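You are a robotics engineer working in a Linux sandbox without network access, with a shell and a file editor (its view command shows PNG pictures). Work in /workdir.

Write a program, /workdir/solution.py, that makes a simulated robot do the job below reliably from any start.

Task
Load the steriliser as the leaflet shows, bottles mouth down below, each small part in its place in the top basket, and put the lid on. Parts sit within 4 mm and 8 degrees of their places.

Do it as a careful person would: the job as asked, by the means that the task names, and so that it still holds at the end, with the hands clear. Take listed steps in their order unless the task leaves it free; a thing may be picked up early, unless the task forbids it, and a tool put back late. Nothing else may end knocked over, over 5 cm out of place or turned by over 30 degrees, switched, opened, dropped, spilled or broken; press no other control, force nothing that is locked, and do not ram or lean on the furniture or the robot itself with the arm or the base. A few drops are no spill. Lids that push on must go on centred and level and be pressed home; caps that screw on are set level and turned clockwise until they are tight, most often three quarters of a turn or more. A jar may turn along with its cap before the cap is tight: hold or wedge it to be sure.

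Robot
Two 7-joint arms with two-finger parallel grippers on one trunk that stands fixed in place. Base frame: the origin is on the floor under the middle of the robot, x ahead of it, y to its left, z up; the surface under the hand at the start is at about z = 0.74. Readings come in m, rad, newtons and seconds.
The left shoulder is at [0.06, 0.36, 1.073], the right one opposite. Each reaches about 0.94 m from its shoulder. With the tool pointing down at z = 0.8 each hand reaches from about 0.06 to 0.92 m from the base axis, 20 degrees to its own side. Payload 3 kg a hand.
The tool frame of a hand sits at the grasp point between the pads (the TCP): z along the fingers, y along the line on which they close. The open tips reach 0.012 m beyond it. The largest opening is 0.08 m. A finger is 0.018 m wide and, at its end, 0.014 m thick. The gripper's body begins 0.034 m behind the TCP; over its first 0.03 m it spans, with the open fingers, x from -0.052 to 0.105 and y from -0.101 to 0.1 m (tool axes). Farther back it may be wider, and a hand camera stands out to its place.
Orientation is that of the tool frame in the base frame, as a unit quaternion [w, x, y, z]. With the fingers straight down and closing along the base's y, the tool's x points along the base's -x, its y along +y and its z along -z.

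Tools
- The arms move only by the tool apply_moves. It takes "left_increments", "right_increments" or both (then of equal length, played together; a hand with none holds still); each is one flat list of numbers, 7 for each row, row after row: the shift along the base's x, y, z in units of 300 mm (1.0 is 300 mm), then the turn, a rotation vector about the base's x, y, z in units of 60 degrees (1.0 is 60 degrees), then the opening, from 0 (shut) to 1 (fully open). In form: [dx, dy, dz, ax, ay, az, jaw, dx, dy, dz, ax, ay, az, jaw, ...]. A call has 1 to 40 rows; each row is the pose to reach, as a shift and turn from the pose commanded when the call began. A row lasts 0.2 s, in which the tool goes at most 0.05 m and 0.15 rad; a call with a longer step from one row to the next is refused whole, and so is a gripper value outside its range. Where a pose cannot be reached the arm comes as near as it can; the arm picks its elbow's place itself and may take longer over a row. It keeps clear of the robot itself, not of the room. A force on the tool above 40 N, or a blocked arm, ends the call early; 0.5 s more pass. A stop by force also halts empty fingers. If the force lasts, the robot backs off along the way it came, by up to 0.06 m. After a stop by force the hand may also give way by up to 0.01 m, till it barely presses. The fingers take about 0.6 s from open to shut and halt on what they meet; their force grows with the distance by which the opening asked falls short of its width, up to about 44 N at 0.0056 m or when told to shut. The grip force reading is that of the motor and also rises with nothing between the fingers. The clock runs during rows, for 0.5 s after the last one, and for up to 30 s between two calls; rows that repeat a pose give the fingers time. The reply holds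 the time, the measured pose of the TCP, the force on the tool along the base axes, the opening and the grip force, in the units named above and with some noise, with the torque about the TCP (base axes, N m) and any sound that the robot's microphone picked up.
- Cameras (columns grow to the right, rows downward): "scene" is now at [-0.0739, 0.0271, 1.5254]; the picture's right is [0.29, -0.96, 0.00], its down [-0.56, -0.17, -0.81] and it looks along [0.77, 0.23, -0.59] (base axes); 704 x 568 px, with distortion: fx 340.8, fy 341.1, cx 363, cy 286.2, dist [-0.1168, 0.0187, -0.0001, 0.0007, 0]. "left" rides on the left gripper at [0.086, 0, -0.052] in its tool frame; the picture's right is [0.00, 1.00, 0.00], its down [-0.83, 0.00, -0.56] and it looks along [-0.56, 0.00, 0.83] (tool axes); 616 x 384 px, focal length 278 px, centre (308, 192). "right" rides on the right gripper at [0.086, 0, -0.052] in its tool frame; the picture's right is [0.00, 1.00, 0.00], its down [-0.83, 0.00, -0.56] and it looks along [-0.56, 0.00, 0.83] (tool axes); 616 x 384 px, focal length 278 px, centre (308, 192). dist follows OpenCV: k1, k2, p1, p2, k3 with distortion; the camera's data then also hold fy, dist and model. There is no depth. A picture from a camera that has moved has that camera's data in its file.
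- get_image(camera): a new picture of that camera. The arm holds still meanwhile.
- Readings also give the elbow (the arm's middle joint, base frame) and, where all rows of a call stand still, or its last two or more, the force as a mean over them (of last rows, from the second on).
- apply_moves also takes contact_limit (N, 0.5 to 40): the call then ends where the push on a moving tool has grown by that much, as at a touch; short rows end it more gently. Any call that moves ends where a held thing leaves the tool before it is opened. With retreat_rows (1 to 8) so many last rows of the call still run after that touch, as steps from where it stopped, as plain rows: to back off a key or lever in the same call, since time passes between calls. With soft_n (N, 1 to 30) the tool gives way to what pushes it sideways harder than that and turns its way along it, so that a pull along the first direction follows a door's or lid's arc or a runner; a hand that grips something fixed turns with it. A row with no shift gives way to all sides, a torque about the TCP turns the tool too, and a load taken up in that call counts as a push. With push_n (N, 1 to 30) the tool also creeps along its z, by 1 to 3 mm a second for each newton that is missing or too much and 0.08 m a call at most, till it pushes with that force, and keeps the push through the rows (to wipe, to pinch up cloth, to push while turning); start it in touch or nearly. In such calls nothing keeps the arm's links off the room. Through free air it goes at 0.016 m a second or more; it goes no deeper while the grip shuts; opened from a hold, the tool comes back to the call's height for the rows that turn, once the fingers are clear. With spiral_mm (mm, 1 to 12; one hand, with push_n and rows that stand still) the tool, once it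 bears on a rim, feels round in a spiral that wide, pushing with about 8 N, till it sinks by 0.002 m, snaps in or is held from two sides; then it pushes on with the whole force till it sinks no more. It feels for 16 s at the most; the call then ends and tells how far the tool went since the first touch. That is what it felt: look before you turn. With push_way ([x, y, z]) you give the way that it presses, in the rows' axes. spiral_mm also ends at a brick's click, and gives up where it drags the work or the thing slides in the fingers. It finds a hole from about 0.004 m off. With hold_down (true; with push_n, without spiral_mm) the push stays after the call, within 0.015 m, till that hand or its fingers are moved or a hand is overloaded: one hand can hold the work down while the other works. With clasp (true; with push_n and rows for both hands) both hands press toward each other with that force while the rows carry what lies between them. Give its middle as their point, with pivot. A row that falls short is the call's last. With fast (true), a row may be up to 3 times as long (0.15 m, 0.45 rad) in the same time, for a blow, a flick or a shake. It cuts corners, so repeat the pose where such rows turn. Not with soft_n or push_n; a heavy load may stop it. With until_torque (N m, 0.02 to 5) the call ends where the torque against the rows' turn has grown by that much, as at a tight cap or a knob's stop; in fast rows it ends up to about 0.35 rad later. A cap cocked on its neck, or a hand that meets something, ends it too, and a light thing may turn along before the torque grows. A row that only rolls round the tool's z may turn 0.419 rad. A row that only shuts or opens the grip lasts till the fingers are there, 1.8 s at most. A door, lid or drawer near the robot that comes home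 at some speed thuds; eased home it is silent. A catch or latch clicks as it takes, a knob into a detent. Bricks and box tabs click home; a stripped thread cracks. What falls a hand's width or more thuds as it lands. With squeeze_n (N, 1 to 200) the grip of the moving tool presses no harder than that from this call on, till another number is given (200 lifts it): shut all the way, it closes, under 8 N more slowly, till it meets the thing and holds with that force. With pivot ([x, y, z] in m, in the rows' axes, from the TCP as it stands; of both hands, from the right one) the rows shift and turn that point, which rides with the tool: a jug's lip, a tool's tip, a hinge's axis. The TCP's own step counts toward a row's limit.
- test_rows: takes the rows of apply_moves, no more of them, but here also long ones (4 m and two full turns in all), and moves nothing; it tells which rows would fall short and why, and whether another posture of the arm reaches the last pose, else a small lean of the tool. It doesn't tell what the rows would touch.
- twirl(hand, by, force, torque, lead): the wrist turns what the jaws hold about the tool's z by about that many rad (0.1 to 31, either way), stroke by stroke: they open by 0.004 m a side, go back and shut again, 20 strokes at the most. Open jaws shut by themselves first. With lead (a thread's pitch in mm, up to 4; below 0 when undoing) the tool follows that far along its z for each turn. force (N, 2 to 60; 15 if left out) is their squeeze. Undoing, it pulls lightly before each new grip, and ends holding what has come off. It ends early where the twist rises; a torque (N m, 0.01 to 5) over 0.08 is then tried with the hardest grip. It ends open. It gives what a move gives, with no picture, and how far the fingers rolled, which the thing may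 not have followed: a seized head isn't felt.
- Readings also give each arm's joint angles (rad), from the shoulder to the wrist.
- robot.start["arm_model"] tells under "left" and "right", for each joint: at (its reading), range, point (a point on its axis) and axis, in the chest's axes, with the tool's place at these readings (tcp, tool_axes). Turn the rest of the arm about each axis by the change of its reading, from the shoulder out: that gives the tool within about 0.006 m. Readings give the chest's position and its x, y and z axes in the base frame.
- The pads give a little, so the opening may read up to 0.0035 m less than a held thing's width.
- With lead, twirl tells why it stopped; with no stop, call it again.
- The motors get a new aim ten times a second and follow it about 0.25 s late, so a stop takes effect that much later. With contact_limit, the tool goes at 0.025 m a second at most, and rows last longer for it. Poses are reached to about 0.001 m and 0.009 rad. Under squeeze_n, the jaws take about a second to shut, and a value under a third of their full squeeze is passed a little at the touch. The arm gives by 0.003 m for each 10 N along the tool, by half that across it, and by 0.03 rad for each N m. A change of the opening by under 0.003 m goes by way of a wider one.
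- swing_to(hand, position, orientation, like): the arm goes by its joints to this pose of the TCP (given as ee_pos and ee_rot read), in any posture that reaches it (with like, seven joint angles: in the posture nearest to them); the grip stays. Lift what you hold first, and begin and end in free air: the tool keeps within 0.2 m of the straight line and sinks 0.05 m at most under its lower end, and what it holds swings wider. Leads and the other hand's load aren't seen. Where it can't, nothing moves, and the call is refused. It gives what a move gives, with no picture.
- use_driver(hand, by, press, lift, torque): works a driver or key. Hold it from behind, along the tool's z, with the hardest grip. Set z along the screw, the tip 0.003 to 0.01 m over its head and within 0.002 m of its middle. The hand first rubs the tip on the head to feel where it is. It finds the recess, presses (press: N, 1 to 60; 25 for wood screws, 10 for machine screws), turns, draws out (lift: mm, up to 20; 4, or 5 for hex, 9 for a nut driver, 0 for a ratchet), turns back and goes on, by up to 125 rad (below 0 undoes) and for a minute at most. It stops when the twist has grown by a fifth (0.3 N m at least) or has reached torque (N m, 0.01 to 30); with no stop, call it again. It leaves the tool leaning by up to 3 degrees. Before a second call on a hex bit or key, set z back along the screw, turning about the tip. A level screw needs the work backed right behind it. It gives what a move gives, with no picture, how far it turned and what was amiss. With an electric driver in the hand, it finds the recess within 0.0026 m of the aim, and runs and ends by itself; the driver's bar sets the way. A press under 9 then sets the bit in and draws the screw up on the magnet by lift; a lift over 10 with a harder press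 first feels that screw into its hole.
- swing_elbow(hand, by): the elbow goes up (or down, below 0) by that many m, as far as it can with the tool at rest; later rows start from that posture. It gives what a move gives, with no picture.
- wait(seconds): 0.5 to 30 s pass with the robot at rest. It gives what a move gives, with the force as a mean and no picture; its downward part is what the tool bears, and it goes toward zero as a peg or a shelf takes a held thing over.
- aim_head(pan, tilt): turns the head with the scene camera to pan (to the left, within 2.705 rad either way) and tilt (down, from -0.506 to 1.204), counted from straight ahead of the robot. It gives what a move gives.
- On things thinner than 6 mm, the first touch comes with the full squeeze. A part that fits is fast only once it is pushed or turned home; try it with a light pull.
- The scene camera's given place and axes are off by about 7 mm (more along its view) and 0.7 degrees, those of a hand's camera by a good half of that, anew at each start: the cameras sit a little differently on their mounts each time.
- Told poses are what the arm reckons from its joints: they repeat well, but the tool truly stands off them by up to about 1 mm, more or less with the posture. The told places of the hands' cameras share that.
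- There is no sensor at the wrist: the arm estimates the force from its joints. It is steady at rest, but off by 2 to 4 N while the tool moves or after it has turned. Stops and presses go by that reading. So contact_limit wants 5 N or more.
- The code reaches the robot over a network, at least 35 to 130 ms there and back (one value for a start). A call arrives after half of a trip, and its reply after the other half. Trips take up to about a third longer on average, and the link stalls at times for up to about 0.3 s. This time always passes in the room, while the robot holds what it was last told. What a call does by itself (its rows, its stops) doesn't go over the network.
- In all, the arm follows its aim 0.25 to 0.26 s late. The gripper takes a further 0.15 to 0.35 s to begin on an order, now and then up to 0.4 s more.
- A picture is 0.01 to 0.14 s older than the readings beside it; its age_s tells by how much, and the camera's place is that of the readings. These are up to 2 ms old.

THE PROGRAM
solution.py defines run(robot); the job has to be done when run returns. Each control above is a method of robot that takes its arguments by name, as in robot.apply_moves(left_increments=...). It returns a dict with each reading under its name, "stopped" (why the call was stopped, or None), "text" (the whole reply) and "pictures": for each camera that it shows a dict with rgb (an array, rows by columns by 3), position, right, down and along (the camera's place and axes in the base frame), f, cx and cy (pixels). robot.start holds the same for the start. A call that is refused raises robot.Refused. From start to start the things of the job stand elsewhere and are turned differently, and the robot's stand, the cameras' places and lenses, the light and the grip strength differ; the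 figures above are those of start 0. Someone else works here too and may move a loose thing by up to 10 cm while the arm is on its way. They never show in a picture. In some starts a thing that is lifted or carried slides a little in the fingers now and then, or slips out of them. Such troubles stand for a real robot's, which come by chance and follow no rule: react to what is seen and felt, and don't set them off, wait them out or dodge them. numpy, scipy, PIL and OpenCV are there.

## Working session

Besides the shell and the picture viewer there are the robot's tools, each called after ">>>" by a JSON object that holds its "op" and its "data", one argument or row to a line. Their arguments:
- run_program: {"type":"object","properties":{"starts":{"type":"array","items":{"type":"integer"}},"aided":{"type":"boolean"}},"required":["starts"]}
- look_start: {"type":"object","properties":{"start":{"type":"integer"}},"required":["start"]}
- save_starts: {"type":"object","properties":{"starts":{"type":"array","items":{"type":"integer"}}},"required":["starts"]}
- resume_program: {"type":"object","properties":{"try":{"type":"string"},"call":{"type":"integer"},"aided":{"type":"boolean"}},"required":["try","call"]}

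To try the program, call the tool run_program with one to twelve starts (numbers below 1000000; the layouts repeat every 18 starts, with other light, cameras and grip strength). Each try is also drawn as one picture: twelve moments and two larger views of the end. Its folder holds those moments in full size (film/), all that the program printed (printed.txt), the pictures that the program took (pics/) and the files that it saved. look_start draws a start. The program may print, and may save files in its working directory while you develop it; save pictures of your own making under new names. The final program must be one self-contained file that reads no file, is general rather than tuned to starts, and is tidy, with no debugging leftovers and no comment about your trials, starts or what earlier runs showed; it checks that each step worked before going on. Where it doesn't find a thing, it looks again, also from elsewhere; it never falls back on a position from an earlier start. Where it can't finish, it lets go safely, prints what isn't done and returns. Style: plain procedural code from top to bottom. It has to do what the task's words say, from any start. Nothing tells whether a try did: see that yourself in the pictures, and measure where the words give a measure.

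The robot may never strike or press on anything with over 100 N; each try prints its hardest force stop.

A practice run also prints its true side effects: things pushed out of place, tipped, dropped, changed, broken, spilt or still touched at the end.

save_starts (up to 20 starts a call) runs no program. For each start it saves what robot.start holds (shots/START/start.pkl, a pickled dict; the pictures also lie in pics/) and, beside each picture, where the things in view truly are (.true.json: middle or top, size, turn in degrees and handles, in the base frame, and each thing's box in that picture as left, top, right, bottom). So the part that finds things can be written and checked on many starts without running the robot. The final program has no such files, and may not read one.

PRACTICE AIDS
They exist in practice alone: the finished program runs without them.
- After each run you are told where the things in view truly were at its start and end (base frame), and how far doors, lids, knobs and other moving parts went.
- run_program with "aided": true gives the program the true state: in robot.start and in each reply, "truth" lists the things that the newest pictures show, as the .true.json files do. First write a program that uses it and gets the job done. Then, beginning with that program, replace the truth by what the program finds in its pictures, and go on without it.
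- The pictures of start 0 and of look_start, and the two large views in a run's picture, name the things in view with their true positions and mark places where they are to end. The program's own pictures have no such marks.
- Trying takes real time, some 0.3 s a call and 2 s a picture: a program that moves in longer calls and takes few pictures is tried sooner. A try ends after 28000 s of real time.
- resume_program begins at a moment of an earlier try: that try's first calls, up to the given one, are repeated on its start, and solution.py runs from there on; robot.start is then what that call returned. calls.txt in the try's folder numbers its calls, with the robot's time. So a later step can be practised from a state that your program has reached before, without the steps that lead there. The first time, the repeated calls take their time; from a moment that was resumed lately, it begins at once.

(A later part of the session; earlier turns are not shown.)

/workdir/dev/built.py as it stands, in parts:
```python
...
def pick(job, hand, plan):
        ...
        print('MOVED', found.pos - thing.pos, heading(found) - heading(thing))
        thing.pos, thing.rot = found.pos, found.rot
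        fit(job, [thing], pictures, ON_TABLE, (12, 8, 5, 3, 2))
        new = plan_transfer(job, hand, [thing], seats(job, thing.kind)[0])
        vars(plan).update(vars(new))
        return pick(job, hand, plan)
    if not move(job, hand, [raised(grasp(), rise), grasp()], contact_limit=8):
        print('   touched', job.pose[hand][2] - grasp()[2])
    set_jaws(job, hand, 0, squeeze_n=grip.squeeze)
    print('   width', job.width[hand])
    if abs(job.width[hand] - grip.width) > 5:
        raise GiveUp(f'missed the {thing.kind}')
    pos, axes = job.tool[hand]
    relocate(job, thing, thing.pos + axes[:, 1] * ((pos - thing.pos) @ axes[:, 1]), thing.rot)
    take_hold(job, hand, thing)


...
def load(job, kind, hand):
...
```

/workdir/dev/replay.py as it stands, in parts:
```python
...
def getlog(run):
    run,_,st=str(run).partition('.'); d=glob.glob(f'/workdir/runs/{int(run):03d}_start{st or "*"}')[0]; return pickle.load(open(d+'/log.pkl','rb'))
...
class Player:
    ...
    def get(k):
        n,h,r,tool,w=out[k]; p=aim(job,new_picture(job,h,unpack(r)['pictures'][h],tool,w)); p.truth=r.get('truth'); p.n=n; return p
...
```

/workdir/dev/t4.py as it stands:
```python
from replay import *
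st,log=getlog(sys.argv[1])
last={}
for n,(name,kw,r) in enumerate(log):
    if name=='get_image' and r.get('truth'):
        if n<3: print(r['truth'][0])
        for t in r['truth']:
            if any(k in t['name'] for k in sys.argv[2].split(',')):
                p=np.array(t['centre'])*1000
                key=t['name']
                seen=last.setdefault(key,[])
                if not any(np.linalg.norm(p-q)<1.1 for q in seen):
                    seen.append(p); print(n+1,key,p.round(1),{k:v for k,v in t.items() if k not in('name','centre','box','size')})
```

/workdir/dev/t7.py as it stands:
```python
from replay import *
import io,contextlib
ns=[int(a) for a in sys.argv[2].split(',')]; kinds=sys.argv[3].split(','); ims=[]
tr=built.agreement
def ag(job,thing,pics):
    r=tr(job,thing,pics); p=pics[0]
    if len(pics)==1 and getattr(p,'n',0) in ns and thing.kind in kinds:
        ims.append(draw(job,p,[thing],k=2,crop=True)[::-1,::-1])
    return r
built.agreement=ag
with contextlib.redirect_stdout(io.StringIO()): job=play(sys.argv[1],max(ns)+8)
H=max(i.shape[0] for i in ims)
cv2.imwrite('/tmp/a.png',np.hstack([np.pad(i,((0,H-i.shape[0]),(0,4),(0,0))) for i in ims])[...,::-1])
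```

>>> {"op": "run_program", "data": {
  "starts": [1,3,4,6,8,9,10,11],
  "aided": true
}}

```text
start 1: the program ran to its end; ended at 459 s after 207 calls; force stops 0; side effects: none; picture: runs/008_start1/film.png
truly, at the start (base frame, m): steriliser base middle [0.689, 0.071, 0.818], turned -89.0 degrees; washed bottle middle [0.86, -0.162, 0.794], turned -90.0 degrees; washed hood middle [0.796, -0.162, 0.765], turned -90.0 degrees; washed ring middle [0.732, -0.162, 0.754], turned -90.0 degrees; latex teat middle [0.668, -0.162, 0.763], turned -90.0 degrees; washed bottle middle [0.86, -0.234, 0.794], turned -90.0 degrees; washed hood middle [0.796, -0.234, 0.765], turned -90.0 degrees; washed ring middle [0.732, -0.234, 0.754], turned -90.0 degrees; latex teat middle [0.668, -0.234, 0.763], turned -90.0 degrees; washed bottle middle [0.861, -0.306, 0.794], turned -90.0 degrees; washed hood middle [0.797, -0.306, 0.765], turned -90.0 degrees; washed ring middle [0.733, -0.306, 0.754], turned -90.0 degrees; latex teat middle [0.669, -0.306, 0.763], turned -90.0 degrees; washed bottle middle [0.861, -0.378, 0.794], turned -90.0 degrees; washed hood middle [0.797, -0.378, 0.765], turned -90.0 degrees; washed ring middle [0.733, -0.378, 0.754], turned -90.0 degrees
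truly, at the end (base frame, m): steriliser base middle [0.689, 0.071, 0.818], turned -89.0 degrees; washed bottle middle [0.651, -0.002, 0.836], turned -90.0 degrees; washed hood middle [0.635, -0.034, 0.915], turned -97.0 degrees; washed ring middle [0.634, 0.071, 0.904], turned -120.0 degrees; latex teat middle [0.668, -0.162, 0.763], turned -90.0 degrees; washed hood middle [0.63, 0.174, 0.915], turned -89.0 degrees; washed ring middle [0.688, 0.124, 0.904], turned -66.0 degrees; latex teat middle [0.634, 0.018, 0.913], turned -86.0 degrees; washed bottle middle [0.648, 0.142, 0.836], turned -90.0 degrees; washed hood middle [0.747, -0.031, 0.915], turned -91.0 degrees; washed ring middle [0.746, 0.073, 0.904], turned -89.0 degrees; latex teat middle [0.668, -0.306, 0.763], turned -90.0 degrees; washed hood middle [0.742, 0.177, 0.915], turned -82.0 degrees; washed ring middle [0.69, 0.02, 0.904], turned -90.0 degrees; latex teat middle [0.631, 0.123, 0.913], turned -90.0 degrees; dummy middle [0.686, 0.175, 0.916], turned -89.0 degrees

start 3: the program ran to its end; ended at 522 s after 230 calls; force stops 0; side effects: none; picture: runs/008_start3/film.png
truly, at the start (base frame, m): steriliser base middle [0.617, 0.031, 0.818], turned -87.0 degrees; washed bottle middle [0.828, -0.212, 0.794], turned -90.0 degrees; washed hood middle [0.764, -0.212, 0.765], turned -90.0 degrees; washed ring middle [0.7, -0.212, 0.754], turned -90.0 degrees; latex teat middle [0.636, -0.212, 0.763], turned -90.0 degrees; washed bottle middle [0.828, -0.284, 0.794], turned -90.0 degrees; washed hood middle [0.764, -0.284, 0.765], turned -90.0 degrees; washed ring middle [0.7, -0.284, 0.754], turned -90.0 degrees; latex teat middle [0.636, -0.284, 0.763], turned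 -90.0 degrees; washed bottle middle [0.828, -0.356, 0.794], turned -90.0 degrees; washed hood middle [0.764, -0.356, 0.765], turned -90.0 degrees; washed ring middle [0.7, -0.356, 0.754], turned -90.0 degrees; latex teat middle [0.636, -0.356, 0.763], turned -90.0 degrees; washed bottle middle [0.828, -0.428, 0.794], turned -90.0 degrees; washed hood middle [0.764, -0.428, 0.765], turned -90.0 degrees; washed ring middle [0.7, -0.428, 0.754], turned -90.0 degrees
truly, at the end (base frame, m): steriliser base middle [0.617, 0.031, 0.818], turned -87.0 degrees; washed hood middle [0.556, 0.132, 0.915], turned -90.0 degrees; washed ring middle [0.561, 0.028, 0.904], turned -61.0 degrees; latex teat middle [0.676, -0.018, 0.913], turned -90.0 degrees; washed hood middle [0.68, -0.071, 0.915], turned 177.0 degrees; washed ring middle [0.615, 0.082, 0.904], turned -79.0 degrees; latex teat middle [0.565, -0.023, 0.913], turned -90.0 degrees; washed hood middle [0.567, -0.076, 0.915], turned -90.0 degrees; washed ring middle [0.674, 0.034, 0.904], turned -83.0 degrees; latex teat middle [0.558, 0.08, 0.913], turned -90.0 degrees; washed hood middle [0.668, 0.138, 0.915], turned -90.0 degrees; washed ring middle [0.621, -0.021, 0.904], turned -90.0 degrees; latex teat middle [0.67, 0.086, 0.913], turned -90.0 degrees; dummy middle [0.612, 0.134, 0.916], turned -87.0 degrees; dummy middle [0.622, -0.074, 0.916], turned -87.0 degrees; top basket middle [0.617, 0.03, 0.917], turned -87.0 degrees

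start 4: the program ran to its end; ended at 493 s after 227 calls; force stops 0; side effects: none; picture: runs/008_start4/film.png
truly, at the start (base frame, m): steriliser base middle [0.634, 0.019, 0.818], turned -107.0 degrees; washed bottle middle [0.828, -0.212, 0.794], turned -90.0 degrees; washed hood middle [0.764, -0.212, 0.765], turned -90.0 degrees; washed ring middle [0.7, -0.212, 0.754], turned -90.0 degrees; latex teat middle [0.636, -0.212, 0.763], turned -90.0 degrees; washed bottle middle [0.828, -0.284, 0.794], turned -90.0 degrees; washed hood middle [0.764, -0.284, 0.765], turned -90.0 degrees; washed ring middle [0.7, -0.284, 0.754], turned -90.0 degrees; latex teat middle [0.636, -0.284, 0.763], turned -90.0 degrees; washed bottle middle [0.828, -0.356, 0.794], turned -90.0 degrees; washed hood middle [0.764, -0.356, 0.765], turned -90.0 degrees; washed ring middle [0.7, -0.356, 0.754], turned -90.0 degrees; latex teat middle [0.636, -0.356, 0.763], turned -90.0 degrees; washed bottle middle [0.828, -0.428, 0.794], turned -90.0 degrees; washed hood middle [0.764, -0.428, 0.765], turned -90.0 degrees; washed ring middle [0.7, -0.428, 0.754], turned -90.0 degrees
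truly, at the end (base frame, m): steriliser base middle [0.634, 0.019, 0.818], turned -107.0 degrees; washed bottle middle [0.574, -0.039, 0.836], turned -91.0 degrees; washed hood middle [0.549, -0.065, 0.915], turned -90.0 degrees; washed ring middle [0.618, -0.03, 0.904], turned -110.0 degrees; latex teat middle [0.671, -0.046, 0.913], turned -90.0 degrees; washed hood middle [0.609, 0.135, 0.915], turned -90.0 degrees; washed ring middle [0.688, 0.002, 0.904], turned -91.0 degrees; latex teat middle [0.565, -0.015, 0.913], turned -94.0 degrees; washed hood middle [0.657, -0.097, 0.915], turned -90.0 degrees; washed ring middle [0.648, 0.07, 0.904], turned -90.0 degrees; latex teat middle [0.702, 0.053, 0.913], turned -91.0 degrees; washed bottle middle [0.616, 0.099, 0.836], turned -90.0 degrees; washed hood middle [0.717, 0.103, 0.915], turned -89.0 degrees; washed ring middle [0.579, 0.035, 0.904], turned -81.0 degrees; latex teat middle [0.594, 0.085, 0.913], turned -90.0 degrees; dummy middle [0.662, 0.119, 0.916], turned -107.0 degrees

start 6: the program ran to its end; ended at 519 s after 231 calls; force stops 0; side effects: none; picture: runs/008_start6/film.png
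truly, at the start (base frame, m): steriliser base middle [0.656, 0.088, 0.818], turned -85.0 degrees; washed bottle middle [0.864, -0.162, 0.794], turned -90.0 degrees; washed hood middle [0.8, -0.162, 0.765], turned -90.0 degrees; washed ring middle [0.736, -0.162, 0.754], turned -90.0 degrees; latex teat middle [0.672, -0.162, 0.763], turned -90.0 degrees; washed bottle middle [0.864, -0.234, 0.794], turned -90.0 degrees; washed hood middle [0.8, -0.234, 0.765], turned -90.0 degrees; washed ring middle [0.736, -0.234, 0.754], turned -90.0 degrees; latex teat middle [0.672, -0.234, 0.763], turned -90.0 degrees; washed bottle middle [0.864, -0.306, 0.794], turned -90.0 degrees; washed hood middle [0.8, -0.306, 0.765], turned -90.0 degrees; washed ring middle [0.736, -0.306, 0.754], turned -90.0 degrees; latex teat middle [0.672, -0.306, 0.763], turned -90.0 degrees; washed bottle middle [0.864, -0.378, 0.794], turned -90.0 degrees; washed hood middle [0.8, -0.378, 0.765], turned -90.0 degrees; washed ring middle [0.736, -0.378, 0.754], turned -90.0 degrees
truly, at the end (base frame, m): steriliser base middle [0.656, 0.088, 0.818], turned -85.0 degrees; washed bottle middle [0.624, 0.014, 0.836], turned -86.0 degrees; washed hood middle [0.753, -0.185, 0.765], turned -59.0 degrees; washed ring middle [0.601, 0.083, 0.904], turned -109.0 degrees; latex teat middle [0.706, 0.145, 0.913], turned -91.0 degrees; washed hood middle [0.801, -0.231, 0.765], turned -115.0 degrees; washed ring middle [0.651, 0.14, 0.904], turned -79.0 degrees; latex teat middle [0.594, 0.134, 0.913], turned -80.0 degrees; washed bottle middle [0.611, 0.156, 0.836], turned -47.0 degrees; washed hood middle [0.721, -0.01, 0.915], turned -84.0 degrees; washed ring middle [0.712, 0.093, 0.904],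 turned -90.0 degrees; latex teat middle [0.605, 0.031, 0.913], turned -90.0 degrees; washed hood middle [0.701, 0.196, 0.915], turned -90.0 degrees; washed ring middle [0.66, 0.037, 0.904], turned -90.0 degrees; latex teat middle [0.671, -0.378, 0.763], turned -90.0 degrees; dummy middle [0.645, 0.19, 0.916], turned -84.0 degrees

start 8: the program ran to its end; ended at 528 s after 236 calls; force stops 0; side effects: none; picture: runs/008_start8/film.png
truly, at the start (base frame, m): steriliser base middle [0.627, 0.048, 0.818], turned -111.0 degrees; washed bottle middle [0.828, -0.212, 0.794], turned -90.0 degrees; washed hood middle [0.764, -0.212, 0.765], turned -90.0 degrees; washed ring middle [0.7, -0.212, 0.754], turned -90.0 degrees; latex teat middle [0.636, -0.212, 0.763], turned -90.0 degrees; washed bottle middle [0.828, -0.284, 0.794], turned -90.0 degrees; washed hood middle [0.764, -0.284, 0.765], turned -90.0 degrees; washed ring middle [0.7, -0.284, 0.754], turned -90.0 degrees; latex teat middle [0.636, -0.284, 0.763], turned -90.0 degrees; washed bottle middle [0.828, -0.356, 0.794], turned -90.0 degrees; washed hood middle [0.764, -0.356, 0.765], turned -90.0 degrees; washed ring middle [0.7, -0.356, 0.754], turned -90.0 degrees; latex teat middle [0.636, -0.356, 0.763], turned -90.0 degrees; washed bottle middle [0.828, -0.428, 0.794], turned -90.0 degrees; washed hood middle [0.764, -0.428, 0.765], turned -90.0 degrees; washed ring middle [0.7, -0.428, 0.754], turned -90.0 degrees
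truly, at the end (base frame, m): steriliser base middle [0.627, 0.048, 0.818], turned -111.0 degrees; washed hood middle [0.613, 0.166, 0.915], turned -82.0 degrees; washed ring middle [0.61, 0.001, 0.904], turned -110.0 degrees; latex teat middle [0.662, -0.019, 0.913], turned -90.0 degrees; washed hood middle [0.643, -0.068, 0.915], turned -84.0 degrees; washed ring middle [0.681, 0.028, 0.904], turned -91.0 degrees; latex teat middle [0.699, 0.078, 0.913], turned -88.0 degrees; washed hood middle [0.539, -0.029, 0.915], turned -83.0 degrees; washed ring middle [0.647, 0.098, 0.904], turned -91.0 degrees; latex teat middle [0.558, 0.02, 0.913], turned -89.0 degrees; washed hood middle [0.718, 0.127, 0.915], turned -87.0 degrees; washed ring middle [0.575, 0.07, 0.904], turned -90.0 degrees; latex teat middle [0.595, 0.118, 0.913], turned -90.0 degrees; dummy middle [0.591, -0.049, 0.916], turned -111.0 degrees; dummy middle [0.664, 0.146, 0.916], turned -111.0 degrees; top basket middle [0.628, 0.048, 0.917], turned -111.0 degrees

start 9: the program ran to its end; ended at 498 s after 227 calls; force stops 0; side effects: none; picture: runs/008_start9/film.png
truly, at the start (base frame, m): steriliser base middle [0.634, 0.096, 0.818], turned -83.0 degrees; washed bottle middle [0.828, -0.212, 0.794], turned -90.0 degrees; washed hood middle [0.764, -0.212, 0.765], turned -90.0 degrees; washed ring middle [0.7, -0.212, 0.754], turned -90.0 degrees; latex teat middle [0.636, -0.212, 0.763], turned -90.0 degrees; washed bottle middle [0.828, -0.284, 0.794], turned -90.0 degrees; washed hood middle [0.764, -0.284, 0.765], turned -90.0 degrees; washed ring middle [0.7, -0.284, 0.754], turned -90.0 degrees; latex teat middle [0.636, -0.284, 0.763], turned -90.0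 degrees; washed bottle middle [0.828, -0.356, 0.794], turned -90.0 degrees; washed hood middle [0.764, -0.356, 0.765], turned -90.0 degrees; washed ring middle [0.7, -0.356, 0.754], turned -90.0 degrees; latex teat middle [0.636, -0.356, 0.763], turned -90.0 degrees; washed bottle middle [0.828, -0.428, 0.794], turned -90.0 degrees; washed hood middle [0.764, -0.428, 0.765], turned -90.0 degrees; washed ring middle [0.7, -0.428, 0.754], turned -90.0 degrees
truly, at the end (base frame, m): steriliser base middle [0.634, 0.096, 0.818], turned -83.0 degrees; washed bottle middle [0.603, 0.021, 0.836], turned -94.0 degrees; washed hood middle [0.567, 0.194, 0.915], turned -90.0 degrees; washed ring middle [0.58, 0.091, 0.904], turned -120.0 degrees; latex teat middle [0.584, 0.04, 0.913], turned -89.0 degrees; washed hood middle [0.701, 0.0, 0.915], turned -90.0 degrees; washed ring middle [0.682, -0.336, 0.754], turned -90.0 degrees; latex teat middle [0.572, 0.143, 0.913], turned -90.0 degrees; washed bottle middle [0.585, 0.164, 0.836], turned -80.0 degrees; washed hood middle [0.591, -0.013, 0.915], turned -90.0 degrees; washed ring middle [0.691, 0.104, 0.904], turned -90.0 degrees; latex teat middle [0.694, 0.052, 0.913], turned -91.0 degrees; washed hood middle [0.678, 0.207, 0.915], turned -90.0 degrees; washed ring middle [0.64, 0.046, 0.904], turned -90.0 degrees; latex teat middle [0.684, 0.155, 0.913], turned -92.0 degrees; dummy middle [0.623, 0.2, 0.916], turned -84.0 degrees

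start 10: the program ran to its end; ended at 507 s after 218 calls; force stops 0; side effects: none; picture: runs/008_start10/film.png
truly, at the start (base frame, m): steriliser base middle [0.654, 0.097, 0.818], turned -100.0 degrees; washed bottle middle [0.862, -0.159, 0.794], turned -89.0 degrees; washed hood middle [0.798, -0.161, 0.765], turned -89.0 degrees; washed ring middle [0.734, -0.162, 0.754], turned -89.0 degrees; latex teat middle [0.67, -0.163, 0.763], turned -89.0 degrees; washed bottle middle [0.863, -0.231, 0.794], turned -89.0 degrees; washed hood middle [0.799, -0.233, 0.765], turned -89.0 degrees; washed ring middle [0.735, -0.234, 0.754], turned -89.0 degrees; latex teat middle [0.671, -0.235, 0.763], turned -89.0 degrees; washed bottle middle [0.864, -0.303, 0.794], turned -89.0 degrees; washed hood middle [0.8, -0.305, 0.765], turned -89.0 degrees; washed ring middle [0.736, -0.306, 0.754], turned -89.0 degrees; latex teat middle [0.672, -0.307, 0.763], turned -89.0 degrees; washed bottle middle [0.866, -0.375, 0.794], turned -89.0 degrees; washed hood middle [0.802, -0.377, 0.765], turned -89.0 degrees; washed ring middle [0.738, -0.378, 0.754], turned -89.0 degrees
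truly, at the end (base frame, m): steriliser base middle [0.654, 0.097, 0.818], turned -100.0 degrees; washed bottle middle [0.601, 0.032, 0.836], turned -88.0 degrees; washed hood middle [0.616, 0.208, 0.915], turned -69.0 degrees; washed ring middle [0.599, 0.106, 0.904], turned -118.0 degrees; latex teat middle [0.67, -0.163, 0.763], turned -89.0 degrees; washed bottle middle [0.681, 0.019, 0.836], turned -89.0 degrees; washed hood middle [0.726, 0.189, 0.915], turned -49.0 degrees; washed ring middle [0.709, 0.087, 0.904], turned -88.0 degrees; latex teat middle [0.59, 0.055, 0.913], turned -89.0 degrees; washed bottle middle [0.626, 0.174, 0.836], turned -59.0 degrees; washed hood middle [0.579, 0.003, 0.915], turned -89.0 degrees; washed ring middle [0.662, 0.147, 0.904], turned -77.0 degrees; latex teat middle [0.617, -0.289, 0.763], turned -88.0 degrees; washed bottle middle [0.706, 0.16, 0.836], turned -39.0 degrees; washed hood middle [0.69, -0.016, 0.915], turned -89.0 degrees; washed ring middle [0.644, 0.046, 0.904], turned -89.0 degrees

start 11: the program ran to its end; ended at 495 s after 220 calls; force stops 0; side effects: none; picture: runs/008_start11/film.png
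truly, at the start (base frame, m): steriliser base middle [0.663, 0.122, 0.818], turned -107.0 degrees; washed bottle middle [0.858, -0.162, 0.794], turned -90.0 degrees; washed hood middle [0.794, -0.162, 0.765], turned -90.0 degrees; washed ring middle [0.73, -0.161, 0.754], turned -90.0 degrees; latex teat middle [0.666, -0.161, 0.763], turned -90.0 degrees; washed bottle middle [0.858, -0.234, 0.794], turned -90.0 degrees; washed hood middle [0.794, -0.234, 0.765], turned -90.0 degrees; washed ring middle [0.73, -0.233, 0.754], turned -90.0 degrees; latex teat middle [0.666, -0.233, 0.763], turned -90.0 degrees; washed bottle middle [0.858, -0.306, 0.794], turned -90.0 degrees; washed hood middle [0.794, -0.306, 0.765], turned -90.0 degrees; washed ring middle [0.73, -0.305, 0.754], turned -90.0 degrees; latex teat middle [0.666, -0.305, 0.763], turned -90.0 degrees; washed bottle middle [0.857, -0.378, 0.794], turned -90.0 degrees; washed hood middle [0.793, -0.378, 0.765], turned -90.0 degrees; washed ring middle [0.729, -0.377, 0.754], turned -90.0 degrees
truly, at the end (base frame, m): steriliser base middle [0.663, 0.122, 0.818], turned -107.0 degrees; washed bottle middle [0.603, 0.065, 0.836], turned -90.0 degrees; washed hood middle [0.746, 0.205, 0.915], turned -60.0 degrees; washed ring middle [0.648, 0.074, 0.904], turned -89.0 degrees; latex teat middle [0.666, -0.161, 0.763], turned -90.0 degrees; washed bottle middle [0.681, 0.042, 0.836], turned -90.0 degrees; washed hood middle [0.638, 0.238, 0.915], turned -71.0 degrees; washed ring middle [0.717, 0.107, 0.904], turned -91.0 degrees; latex teat middle [0.699, 0.057, 0.913], turned -92.0 degrees; washed hood middle [0.686, 0.007, 0.915], turned -60.0 degrees; washed ring middle [0.676, 0.173, 0.904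], turned -71.0 degrees; latex teat middle [0.593, 0.089, 0.913], turned -90.0 degrees; washed hood middle [0.578, 0.039, 0.915], turned -90.0 degrees; washed ring middle [0.609, 0.138, 0.904], turned -71.0 degrees; latex teat middle [0.623, 0.19, 0.913], turned -91.0 degrees; dummy middle [0.631, 0.023, 0.916], turned -107.0 degrees
```

```bash
cd /workdir && cat > dev/odd.py <<'E'
import sys,re,glob
for d in sorted(glob.glob('/workdir/runs/%03d_*'%int(sys.argv[1]))):
    print('==',d[-8:]); head=''
    for l in open(d+'/printed.txt'):
        l=l.rstrip()
        if not l: continue
        v=[np for np in re.findall(r'\[([^\]]*)\]',l)]
        f=lambda s:max(abs(float(x)) for x in s.split())
        if ' cost ' in l: head=l; continue
        odd=any(k in l for k in('TROUBLE','NOPLAN','MOVED','Not done','#','first','touched','Error'))
        if l.startswith('   off') and 'False' in l: odd=True
        if l.startswith('   in hand') and (float(l.split()[2])<0.62 or f(v[0])>3.2 or f(v[1])>5): odd=True
        if l.startswith('   down') and abs(float(v[0].split()[2]))>4.5: odd=True
        if l.startswith('   track') and f(v[0])>2.6: odd=True
        if odd:
            if head: print(head); head=''
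            print(l[:150])
E
python dev/odd.py 8
```

```text
== 8_start1
bottle [ 860. -161.  744.] [ 72.  -40.   45.5] cost 25 tip 78 yaw 20>20 tilt -15
   first 0.59
basket [661. 457. 740.] [  0.   0. 149.] cost 0 tip 34 yaw 0>-2 tilt 0
   in hand 0.50 0.83 891 [ 0.6 -1.2 -0.1] [-0.1  0.1 -0.1]
ring [ 732. -305.  744.] [ 0.  56.   3.6] cost 28 tip 4 yaw 20>20 tilt -10
   first 0.57
ring [ 731. -161.  744.] [  0.  -56.    3.6] cost 23 tip 4 yaw 60>30 tilt 0
NOPLAN teat [-52.   56.    3.6]
NOPLAN teat [52.  56.   3.6]
teat [ 667. -233.  744.] [ 52.  -56.    3.6] cost 14 tip 4.5 yaw 50>50 tilt 0
   down False [-0.1  0.3  4.7]
soother [ 603. -161.  745.] [-104.     0.     1.4] cost 23 tip 31 yaw 40>41 tilt -15
   track soother 0.85 0.98 84 [-1.6 -1.1  3.2] lean 0.4 turn -0.0
   off [-1.5 -1.1  3.2] False
soother [ 603. -233.  745.] [104.    0.    1.4] cost 0 tip 31 yaw 50>51 tilt 0
   track soother 0.75 0.98 88 [-0.8 -0.7  3.9] lean 1.6 turn 0.0
   off [-0.5 -0.9  3.9] False
lid [895. 520. 740.] [ 0.  0. 24.] cost 42 tip 42 yaw 10>21 tilt -30
   in hand 0.54 0.98 325 [ 0.9 -1.1  1.8] [-0.1 -0.9 -0.2]
   first 0.47
   track lid 0.52 0.98 281 [ 6.6  1.2 -1.9] lean 0.5 turn -1.9
   off [ 5.8  1.2 -1.9] False
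== _start10
basket [651. 451. 740.] [  0.   0. 149.] cost 0 tip 34 yaw 0>-1 tilt 0
   in hand 0.47 0.83 807 [ 0.1 -0.2  0.9] [-0.3  0.  -0.1]
ring [ 738. -378.  744.] [52.   0.   3.6] cost 12 tip 4 yaw 60>60 tilt 0
NOPLAN teat [-52.   56.    3.6]
teat [ 673. -308.  744.] [52.  56.   3.6] cost 16 tip 4.5 yaw 130>130 tilt 5
   first -0.03
TROUBLE the teat is gone 31.3
soother [ 606. -165.  745.] [-104.     0.     1.4] cost 28 tip 31 yaw 40>29 tilt -20
   in hand 0.68 0.92 68 [-3.5  0.   2.3] [-0.1 -0.9  0. ]
   down False [-0.   0.4 10.2]
   track soother 0.82 0.97 86 [-2.2 -1.9  3.8] lean 0.5 turn -0.0
   off [-2.3 -1.3  3.8] False
== _start11
basket [649. 504. 740.] [  0.   0. 149.] cost 0 tip 34 yaw 0>-12 tilt 0
   first 0.57
   in hand 0.45 0.80 745 [-0.  -1.  -0.1] [0.1 0.1 0.1]
   first 0.59
ring [ 730. -234.  744.] [ 0.  56.   3.6] cost 18 tip 4 yaw 10>10 tilt -10
   first 0.58
ring [ 730. -162.  744.] [52.   0.   3.6] cost 14 tip 4 yaw 50>50 tilt 0
NOPLAN teat [-52.   56.    3.6]
soother [ 601. -233.  745.] [-104.     0.     1.4] cost 42 tip 31 yaw 40>24 tilt -30
   in hand 0.78 0.93 78 [-4.3  0.1  5.2] [-0.   2.5  0. ]
   down False [-0.2  0.1 26. ]
   first -0.05
   track soother 0.18 0.22 90 [ 6.5 -4.7 -2.8] lean 1.3 turn -0.0
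hood [ 794. -162.  744.] [-104.    56.     3.6] cost 64 tip 19 yaw 180>210 tilt 40
   down False [-0.  -0.3 15.4]
lid [934. 518. 740.] [ 0.  0. 24.] cost 72 tip 42 yaw -170>-172 tilt 40
   first 0.56
== 8_start3
basket [606. 411. 740.] [  0.   0. 149.] cost 0 tip 34 yaw 0>7 tilt 0
   first 0.56
   in hand 0.42 0.82 799 [ 0.2 -0.4  0.2] [0.2 0.1 0.1]
   first 0.58
teat [ 636. -427.  744.] [-52.   56.    3.6] cost 15 tip 4.5 yaw 60>60 tilt 0
   first 0.58
soother [ 572. -211.  745.] [-104.     0.     1.4] cost 1 tip 31 yaw 60>63 tilt 0
   track soother 0.84 0.98 87 [-0.1 -1.2  4.2] lean 1.0 turn 0.0
   off [ 0.1 -1.4  4.2] False
soother [ 572. -283.  745.] [104.    0.    1.4] cost 0 tip 31 yaw 60>63 tilt 0
   track soother 0.71 0.98 88 [-1.6 -1.2  4.1] lean 1.8 turn -0.0
   off [-1.6 -1.4  4.1] False
hood [ 764. -284.  744.] [104.   56.    3.6] cost 30 tip 26 yaw 50>50 tilt 0
  #200 455.4 stopped in row 12 (right hand): the held thing left the tool; the commanded pose is now the measured one
TROUBLE no way to the place of the hood 19.7
lid [916. 451. 740.] [ 0.  0. 24.] cost 48 tip 42 yaw -160>-151 tilt 40
   first 0.60
== 8_start4
basket [618. 445. 740.] [  0.   0. 149.] cost 0 tip 34 yaw 0>-19 tilt 0
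   in hand 0.53 0.87 987 [0.6 0.1 0.1] [-0.   0.2 -0.1]
ring [ 700. -284.  744.] [ 0.  56.   3.6] cost 8 tip 4 yaw 10>10 tilt -5
   first 0.58
teat [ 636. -356.  744.] [-52.   56.    3.6] cost 13 tip 4.5 yaw 30>30 tilt 0
   down False [-0.1  0.4  4.8]
teat [ 636. -212.  744.] [52.  56.   3.6] cost 10 tip 4.5 yaw 110>110 tilt 0
   track teat 0.76 0.93 103 [-0.8  2.7 -2. ] lean 0.3 turn -0.0
   off [-1.4  2.9 -2. ] False
teat [ 636. -284.  744.] [ 52.  -56.    3.6] cost 14 tip 4.5 yaw 30>30 tilt 0
   down False [ 0.2 -0.3  4.8]
soother [ 572. -212.  745.] [-104.     0.     1.4] cost 3 tip 31 yaw 50>33 tilt 0
   track soother 0.84 0.98 87 [-1.4 -0.1  3.9] lean 0.4 turn 0.0
   off [-0.8  0.1  3.9] False
soother [ 572. -284.  745.] [104.    0.    1.4] cost 1 tip 31 yaw 60>43 tilt 0
   track soother 0.80 0.97 89 [-1.2 -1.2  4.6] lean 1.8 turn 0.0
   off [-1.  -1.9  4.6] False
lid [890. 494. 740.] [ 0.  0. 24.] cost 42 tip 42 yaw 0>-18 tilt -30
   in hand 0.60 0.99 359 [-2.   0.3  1.2] [-0.9 -0.3 -0.9]
   first 0.45
== 8_start6
bottle [ 863. -306.  744.] [-72.  -40.   45.5] cost 22 tip 78 yaw 140>180 tilt 15
   in hand 0.75 0.64 181 [-0.5  0.6  5.1] [-0.2  1.  -0.1]
basket [662. 509. 740.] [  0.   0. 149.] cost 0 tip 34 yaw 0>-0 tilt 0
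   in hand 0.49 0.84 818 [ 0.4  0.4 -0.1] [-0.   0.2 -0.1]
ring [ 735. -306.  744.] [ 0.  56.   3.6] cost 14 tip 4 yaw 30>30 tilt -5
   first 0.60
teat [ 672. -162.  744.] [-52.   56.    3.6] cost 70 tip 9 yaw 50>50 tilt -10
   first 0.59
teat [ 671. -377.  744.] [52.  56.   3.6] cost 14 tip 4.5 yaw -40>-40 tilt 0
TROUBLE no way to the place of the teat 22.3
teat [ 672. -233.  744.] [-52.  -56.    3.6] cost 14 tip 4.5 yaw 140>140 tilt 0
   down False [ 0.3 -0.4  5.5]
soother [ 608. -161.  745.] [-104.     0.     1.4] cost 14 tip 31 yaw 50>55 tilt -10
   in hand 0.79 0.82 65 [-4.2 -0.1  2.4] [-0.  -1.7  0. ]
   track soother 0.83 0.95 86 [-1.6 -2.   4. ] lean 0.4 turn -0.0
   off [-1.1 -1.8  4. ] False
soother [ 607. -233.  745.] [104.    0.    1.4] cost 0 tip 31 yaw 60>65 tilt 0
   track soother 0.65 0.97 88 [-0.3  0.7  2.7] lean 2.0 turn -0.0
hood [ 800. -234.  744.] [-104.   -56.     3.6] cost 30 tip 26 yaw 50>50 tilt 0
  #190 431.5 stopped in row 4 (right hand): the held thing left the tool; the commanded pose is now the measured one
TROUBLE no way to the place of the hood 16.1
hood [ 800. -162.  744.] [104.  -56.    3.6] cost 30 tip 26 yaw 30>30 tilt 0
  #211 472.5 stopped in row 9 (right hand): the held thing left the tool; the commanded pose is now the measured one
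TROUBLE no way to the place of the hood 15.2
== 8_start8
basket [616. 399. 740.] [  0.   0. 149.] cost 0 tip 34 yaw 0>-21 tilt 0
   first 0.05
   track basket 0.05 0.23 1152 [-4.1 -0.7 -0. ] lean 0.3 turn -0.2
MOVED [ 40. -40.   0.] -0.4198741734758471
   in hand 0.48 0.84 531 [0.9 0.3 0.2] [ 0.2  0.2 -0.1]
ring [ 701. -283.  744.] [ 0.  56.   3.6] cost 11 tip 4 yaw 10>10 tilt 0
   first 0.60
ring [ 701. -427.  744.] [  0.  -56.    3.6] cost 23 tip 4 yaw 130>130 tilt -5
   first 0.53
teat [ 637. -283.  744.] [-52.   56.    3.6] cost 18 tip 4.5 yaw 30>30 tilt 0
   first 0.57
teat [ 637. -427.  744.] [-52.  -56.    3.6] cost 14 tip 4.5 yaw 110>110 tilt 0
   first 0.56
soother [ 573. -283.  745.] [-104.     0.     1.4] cost 11 tip 31 yaw 50>29 tilt -5
   track soother 0.82 0.98 85 [-0.6 -1.2  3.6] lean 1.3 turn -0.0
   off [-0.5 -0.6  3.6] False
soother [ 573. -211.  745.] [104.    0.    1.4] cost 2 tip 31 yaw 60>39 tilt 0
   track soother 0.80 0.97 87 [-0.1 -0.6  3.3] lean 1.2 turn -0.0
== 8_start9
basket [599. 459. 740.] [  0.   0. 149.] cost 0 tip 34 yaw 0>-4 tilt 0
   first 0.58
   in hand 0.43 0.82 830 [ 0.  -0.3 -0. ] [-0.   0.1  0.1]
ring [ 700. -356.  744.] [ 0.  56.   3.6] cost 8 tip 4 yaw 30>30 tilt -5
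   first 0.58
ring [ 700. -284.  744.] [-52.    0.    3.6] cost 2 tip 4 yaw 50>60 tilt 0
   first -0.03
TROUBLE the ring is gone 50.4
teat [ 636. -428.  744.] [-52.   56.    3.6] cost 33 tip 4.5 yaw 80>80 tilt -15
   first 0.57
   down False [-0.  -0.1  4.6]
teat [ 636. -356.  744.] [52.  56.   3.6] cost 13 tip 4.5 yaw 140>140 tilt 0
   first 0.58
   track teat 0.81 0.88 80 [-1.8  1.9 -3.1] lean 0.9 turn 0.0
   off [-0.6  1.6 -3.1] False
teat [ 636. -284.  744.] [-52.  -56.    3.6] cost 10 tip 4.5 yaw 140>140 tilt 0
   first 0.51
soother [ 572. -212.  745.] [-104.     0.     1.4] cost 14 tip 31 yaw 60>67 tilt -10
   track soother 0.79 0.97 85 [-0.6 -2.   4.5] lean 1.0 turn 0.0
   off [-0.2 -2.   4.5] False
soother [ 572. -284.  745.] [104.    0.    1.4] cost 0 tip 31 yaw 70>76 tilt 0
   track soother 0.67 0.98 87 [-0.4 -0.3  3.1] lean 0.8 turn -0.0
hood [ 765. -428.  744.] [-104.    56.     3.6] cost 55 tip 23 yaw 50>50 tilt -20
   in hand 0.91 0.98 75 [-2.3  0.5  0.5] [-0.2 -6.4  0.1]
lid [883. 462. 740.] [ 0.  0. 24.] cost 38 tip 42 yaw -160>-143 tilt 30
   first 0.57
```

```bash
cd /workdir && cat > dev/t10.py <<'E'
from replay import *
import re
for d in sorted(glob.glob('/workdir/runs/00[78]_*')):
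    run=d.split('/')[-1].replace('_start','.'); st,log=getlog(run)
    heads=[l for l in open(d+'/printed.txt') if l.startswith('hood [') and 'cost' in l]
    idx=[n for n,(name,kw,r) in enumerate(log) if kw.get('squeeze_n')==20 and 34<r['right_grip_width']*1000<39.5]
    for n,hd in zip(idx,heads):
        ws=[log[m][2].get('right_grip_width') for m in range(n,n+4)]; gs=[log[m][2].get('right_grip_force') for m in range(n,n+4)]
        print(run,hd.split('cost')[1].strip()[3:],[round(w*1000,1) for w in ws if w],[g for g in gs if g is not None],'SLIP' if 'left the tool' in (log[n+1][2]['stopped'] or '') else '', np.round(np.array(log[n+1][2]['right_ee_pos'])*1000) if log[n+1][2]['stopped'] else '')
E
python dev/t10.py; python - <<'E'
import json
for t in json.load(open('/workdir/shots/3/pics/000_right.true.json'))[:1]: print(t)
E
ls shots/3/pics; python dev/t4.py 8.3 dummy | cut -c1-150; python dev/t4.py 8.6 hood | cut -c1-150
```

```text
007.0 tip 23 yaw 50>50 tilt -15 [37.8, 25.7, 79.9] [19.5, 0.0, 0.1] SLIP [693. -22. 979.]
007.0 tip 23 yaw 150>150 tilt 10 [36.7, 36.7, 35.4] [16.9, 16.7, 16.9]  
007.0 tip 26 yaw 180>200 tilt 0 [37.3, 37.3, 37.0] [17.4, 17.5, 16.3]  
007.0 tip 26 yaw 170>170 tilt 5 [36.2, 36.2, 35.4] [17.0, 16.9, 20.6]  
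007.7 tip 19 yaw 180>210 tilt 25 [37.0, 37.0, 36.7] [17.1, 17.3, 16.4]  
007.7 tip 26 yaw 170>190 tilt 0 [36.1, 36.1, 35.2] [18.3, 17.7, 15.9]  
007.7 tip 23 yaw 110>110 tilt 10 [38.3, 38.3, 38.1] [16.2, 16.8, 16.0]  
008.1 tip 23 yaw 40>40 tilt -30 [35.9, 34.6, 34.6] [17.0, 16.6, 16.6]  
008.1 tip 26 yaw 40>40 tilt -5 [37.4, 37.4, 37.4] [17.0, 16.0, 16.7]  
008.1 tip 26 yaw 20>20 tilt 0 [34.6, 34.6, 34.6] [16.6, 16.5, 16.5]  
008.1 tip 26 yaw -20>-30 tilt 0 [34.8, 34.8, 34.8] [14.4, 14.7, 14.8]  
008.10 tip 19 yaw 180>220 tilt 30 [36.7, 36.7, 36.7] [19.2, 19.5, 19.0]  
008.10 tip 26 yaw 180>200 tilt 10 [37.8, 37.8, 37.8] [19.1, 19.3, 19.5]  
008.10 tip 26 yaw 140>140 tilt 0 [37.3, 37.3, 37.3] [19.7, 19.7, 19.2]  
008.11 tip 19 yaw 180>210 tilt 40 [36.4, 36.4, 36.4] [18.8, 19.4, 19.3]  
008.11 tip 26 yaw 180>200 tilt 20 [36.9, 36.9, 36.9] [18.6, 19.2, 18.8]  
008.11 tip 26 yaw 170>200 tilt 0 [37.3, 37.3, 37.3] [19.6, 19.0, 19.3]  
008.3 tip 26 yaw 50>50 tilt -5 [37.0, 37.0, 37.0] [19.0, 18.2, 19.1]  
008.3 tip 26 yaw 50>50 tilt 0 [37.4, 37.4, 37.4] [19.9, 19.7, 19.9]  
008.3 tip 26 yaw 50>50 tilt 0 [37.7, 19.7, 79.9] [18.8, 0.1, 0.1] SLIP [677. -71. 993.]
008.3 tip 26 yaw 50>50 tilt 0 [37.9, 37.9, 37.9] [19.1, 19.9, 20.0]  
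008.4 tip 23 yaw 30>30 tilt -10 [36.9, 36.6, 36.6] [22.1, 21.7, 21.5]  
008.4 tip 26 yaw 30>30 tilt 0 [36.6, 36.6, 36.6] [21.9, 21.8, 22.0]  
008.4 tip 26 yaw 30>30 tilt 0 [36.3, 36.3, 36.3] [21.9, 22.6, 22.2]  
008.4 tip 26 yaw 10>10 tilt 0 [36.9, 36.9, 36.9] [22.4, 22.1, 21.6]  
008.6 tip 23 yaw 50>50 tilt -25 [37.2, 37.2, 37.2] [16.8, 16.4, 17.0]  
008.6 tip 26 yaw 50>50 tilt 0 [37.8, 16.1, 80.0] [16.6, 0.0, 0.0] SLIP [ 800. -233.  801.]
008.6 tip 26 yaw 30>30 tilt 0 [35.0, 35.0, 35.0] [16.9, 17.1, 17.4]  
008.6 tip 26 yaw 30>30 tilt 0 [35.0, 15.2, 80.0] [16.2, 0.1, 0.0] SLIP [ 728. -109.  948.]
008.8 tip 23 yaw 40>40 tilt -15 [37.8, 36.7, 36.7] [19.3, 17.0, 16.4]  
008.8 tip 26 yaw 30>30 tilt 0 [34.4, 34.4, 34.4] [17.9, 18.3, 17.7]  
008.8 tip 26 yaw 30>30 tilt 0 [34.7, 34.7, 34.7] [19.7, 19.7, 19.5]  
008.8 tip 26 yaw 30>30 tilt 0 [34.4, 34.4, 34.4] [18.3, 18.9, 18.5]  
008.9 tip 23 yaw 50>50 tilt -20 [37.4, 37.3, 37.3] [19.0, 19.0, 19.4]  
008.9 tip 26 yaw 50>50 tilt 0 [37.6, 37.5, 37.5] [19.7, 19.9, 19.3]  
008.9 tip 26 yaw 40>40 tilt 0 [37.4, 37.4, 37.4] [19.2, 19.6, 19.9]  
008.9 tip 26 yaw 40>40 tilt 0 [37.6, 37.6, 37.6] [19.8, 19.3, 20.2]  
000_left.json
000_left.png
000_left.true.json
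000_right.json
000_right.png
000_right.true.json
000_scene.json
000_scene.png
000_scene.true.json
{'name': 'steriliser base', 'centre': [0.617, 0.031, 0.818], 'size': [0.28, 0.19, 0.156], 'yaw': -87.0, 'tilt': 0, 'foot_top_z': [0.74, 0.896]}
{'name': 'steriliser base', 'centre': [0.656, 0.088, 0.818], 'size': [0.28, 0.19, 0.156], 'yaw': -85.0, 'tilt': 0, 'foot_top_z': [0.74, 0.896]}
2 washed hood [ 800. -162.  765.] {'yaw': -90.0, 'tilt': 0, 'foot_top_z': [0.744, 0.787]}
2 washed hood [ 800. -234.  765.] {'yaw': -90.0, 'tilt': 0, 'foot_top_z': [0.744, 0.787]}
2 washed hood [ 800. -306.  765.] {'yaw': -90.0, 'tilt': 0, 'foot_top_z': [0.744, 0.787]}
2 washed hood [ 800. -378.  765.] {'yaw': -90.0, 'tilt': 0, 'foot_top_z': [0.744, 0.787]}
181 washed hood [701. 197. 977.] {'yaw': -90.0, 'tilt': 1, 'foot_top_z': [0.955, 0.999]}
185 washed hood [701. 196. 915.] {'yaw': -90.0, 'tilt': 0, 'foot_top_z': [0.894, 0.937]}
191 washed hood [ 801. -231.  765.] {'yaw': -115.0, 'tilt': 0, 'foot_top_z': [0.744, 0.787]}
202 washed hood [721. -10. 975.] {'yaw': -84.0, 'tilt': 0, 'foot_top_z': [0.953, 0.997]}
206 washed hood [721. -10. 915.] {'yaw': -84.0, 'tilt': 0, 'foot_top_z': [0.894, 0.937]}
212 washed hood [ 753. -185.  765.] {'yaw': -59.0, 'tilt': 91, 'foot_top_z': [0.736, 0.793]}Traceback (most recent call last):
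  File "<stdin>", line 2, in <module>
KeyError: slice(None, 1, None)
```

```bash
cd /workdir && grep -n "get_image" runs/008_start3/calls.txt | sed -n '52,60p' | cut -c1-80; grep -c . runs/008_start3/calls.txt; sed -i 's/tr=built.agreement/tr=built.evidence/; s/built.agreement=ag/built.evidence=ag/; s/k=2,crop/k=3,crop/' dev/t7.py; python dev/t7.py 8.3 159,163,167 soother; python - <<'E'
import json,glob
for f in sorted(glob.glob('/workdir/shots/*/pics/*.true.json')):
    d=json.load(open(f)); 
    L=d if isinstance(d,list) else [v for v in d.values() if isinstance(v,list)][0]
    for t in L:
        if t['name']=='dummy': print(f[-32:],{k:v for k,v in t.items() if k!='box'}); break
E
```

```text
165:165 382.0 s get_image
167:167 386.6 s get_image
171:171 394.1 s get_image
175:175 400.9 s get_image
177:177 406.7 s get_image
181:181 415.7 s get_image
185:185 422.4 s get_image
187:187 427.4 s get_image
191:191 435.9 s get_image
230
```

View /tmp/a.png

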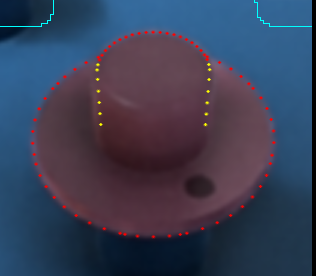

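```bash
cd /workdir && python dev/t7.py 8.3 167,171,175,177,181,185 soother; python dev/t4.py 8.1 dummy | cut -c1-150;  python dev/t4.py 8.10 dummy | cut -c1-150; python dev/t4.py 8.11 dummy | cut -c1-150
```

```text
{'name': 'steriliser base', 'centre': [0.689, 0.071, 0.818], 'size': [0.28, 0.19, 0.156], 'yaw': -89.0, 'tilt': 0, 'foot_top_z': [0.74, 0.896]}
{'name': 'steriliser base', 'centre': [0.654, 0.097, 0.818], 'size': [0.28, 0.19, 0.156], 'yaw': -100.0, 'tilt': 0, 'foot_top_z': [0.74, 0.896]}
{'name': 'steriliser base', 'centre': [0.663, 0.122, 0.818], 'size': [0.28, 0.19, 0.156], 'yaw': -107.0, 'tilt': 0, 'foot_top_z': [0.74, 0.896]}
```

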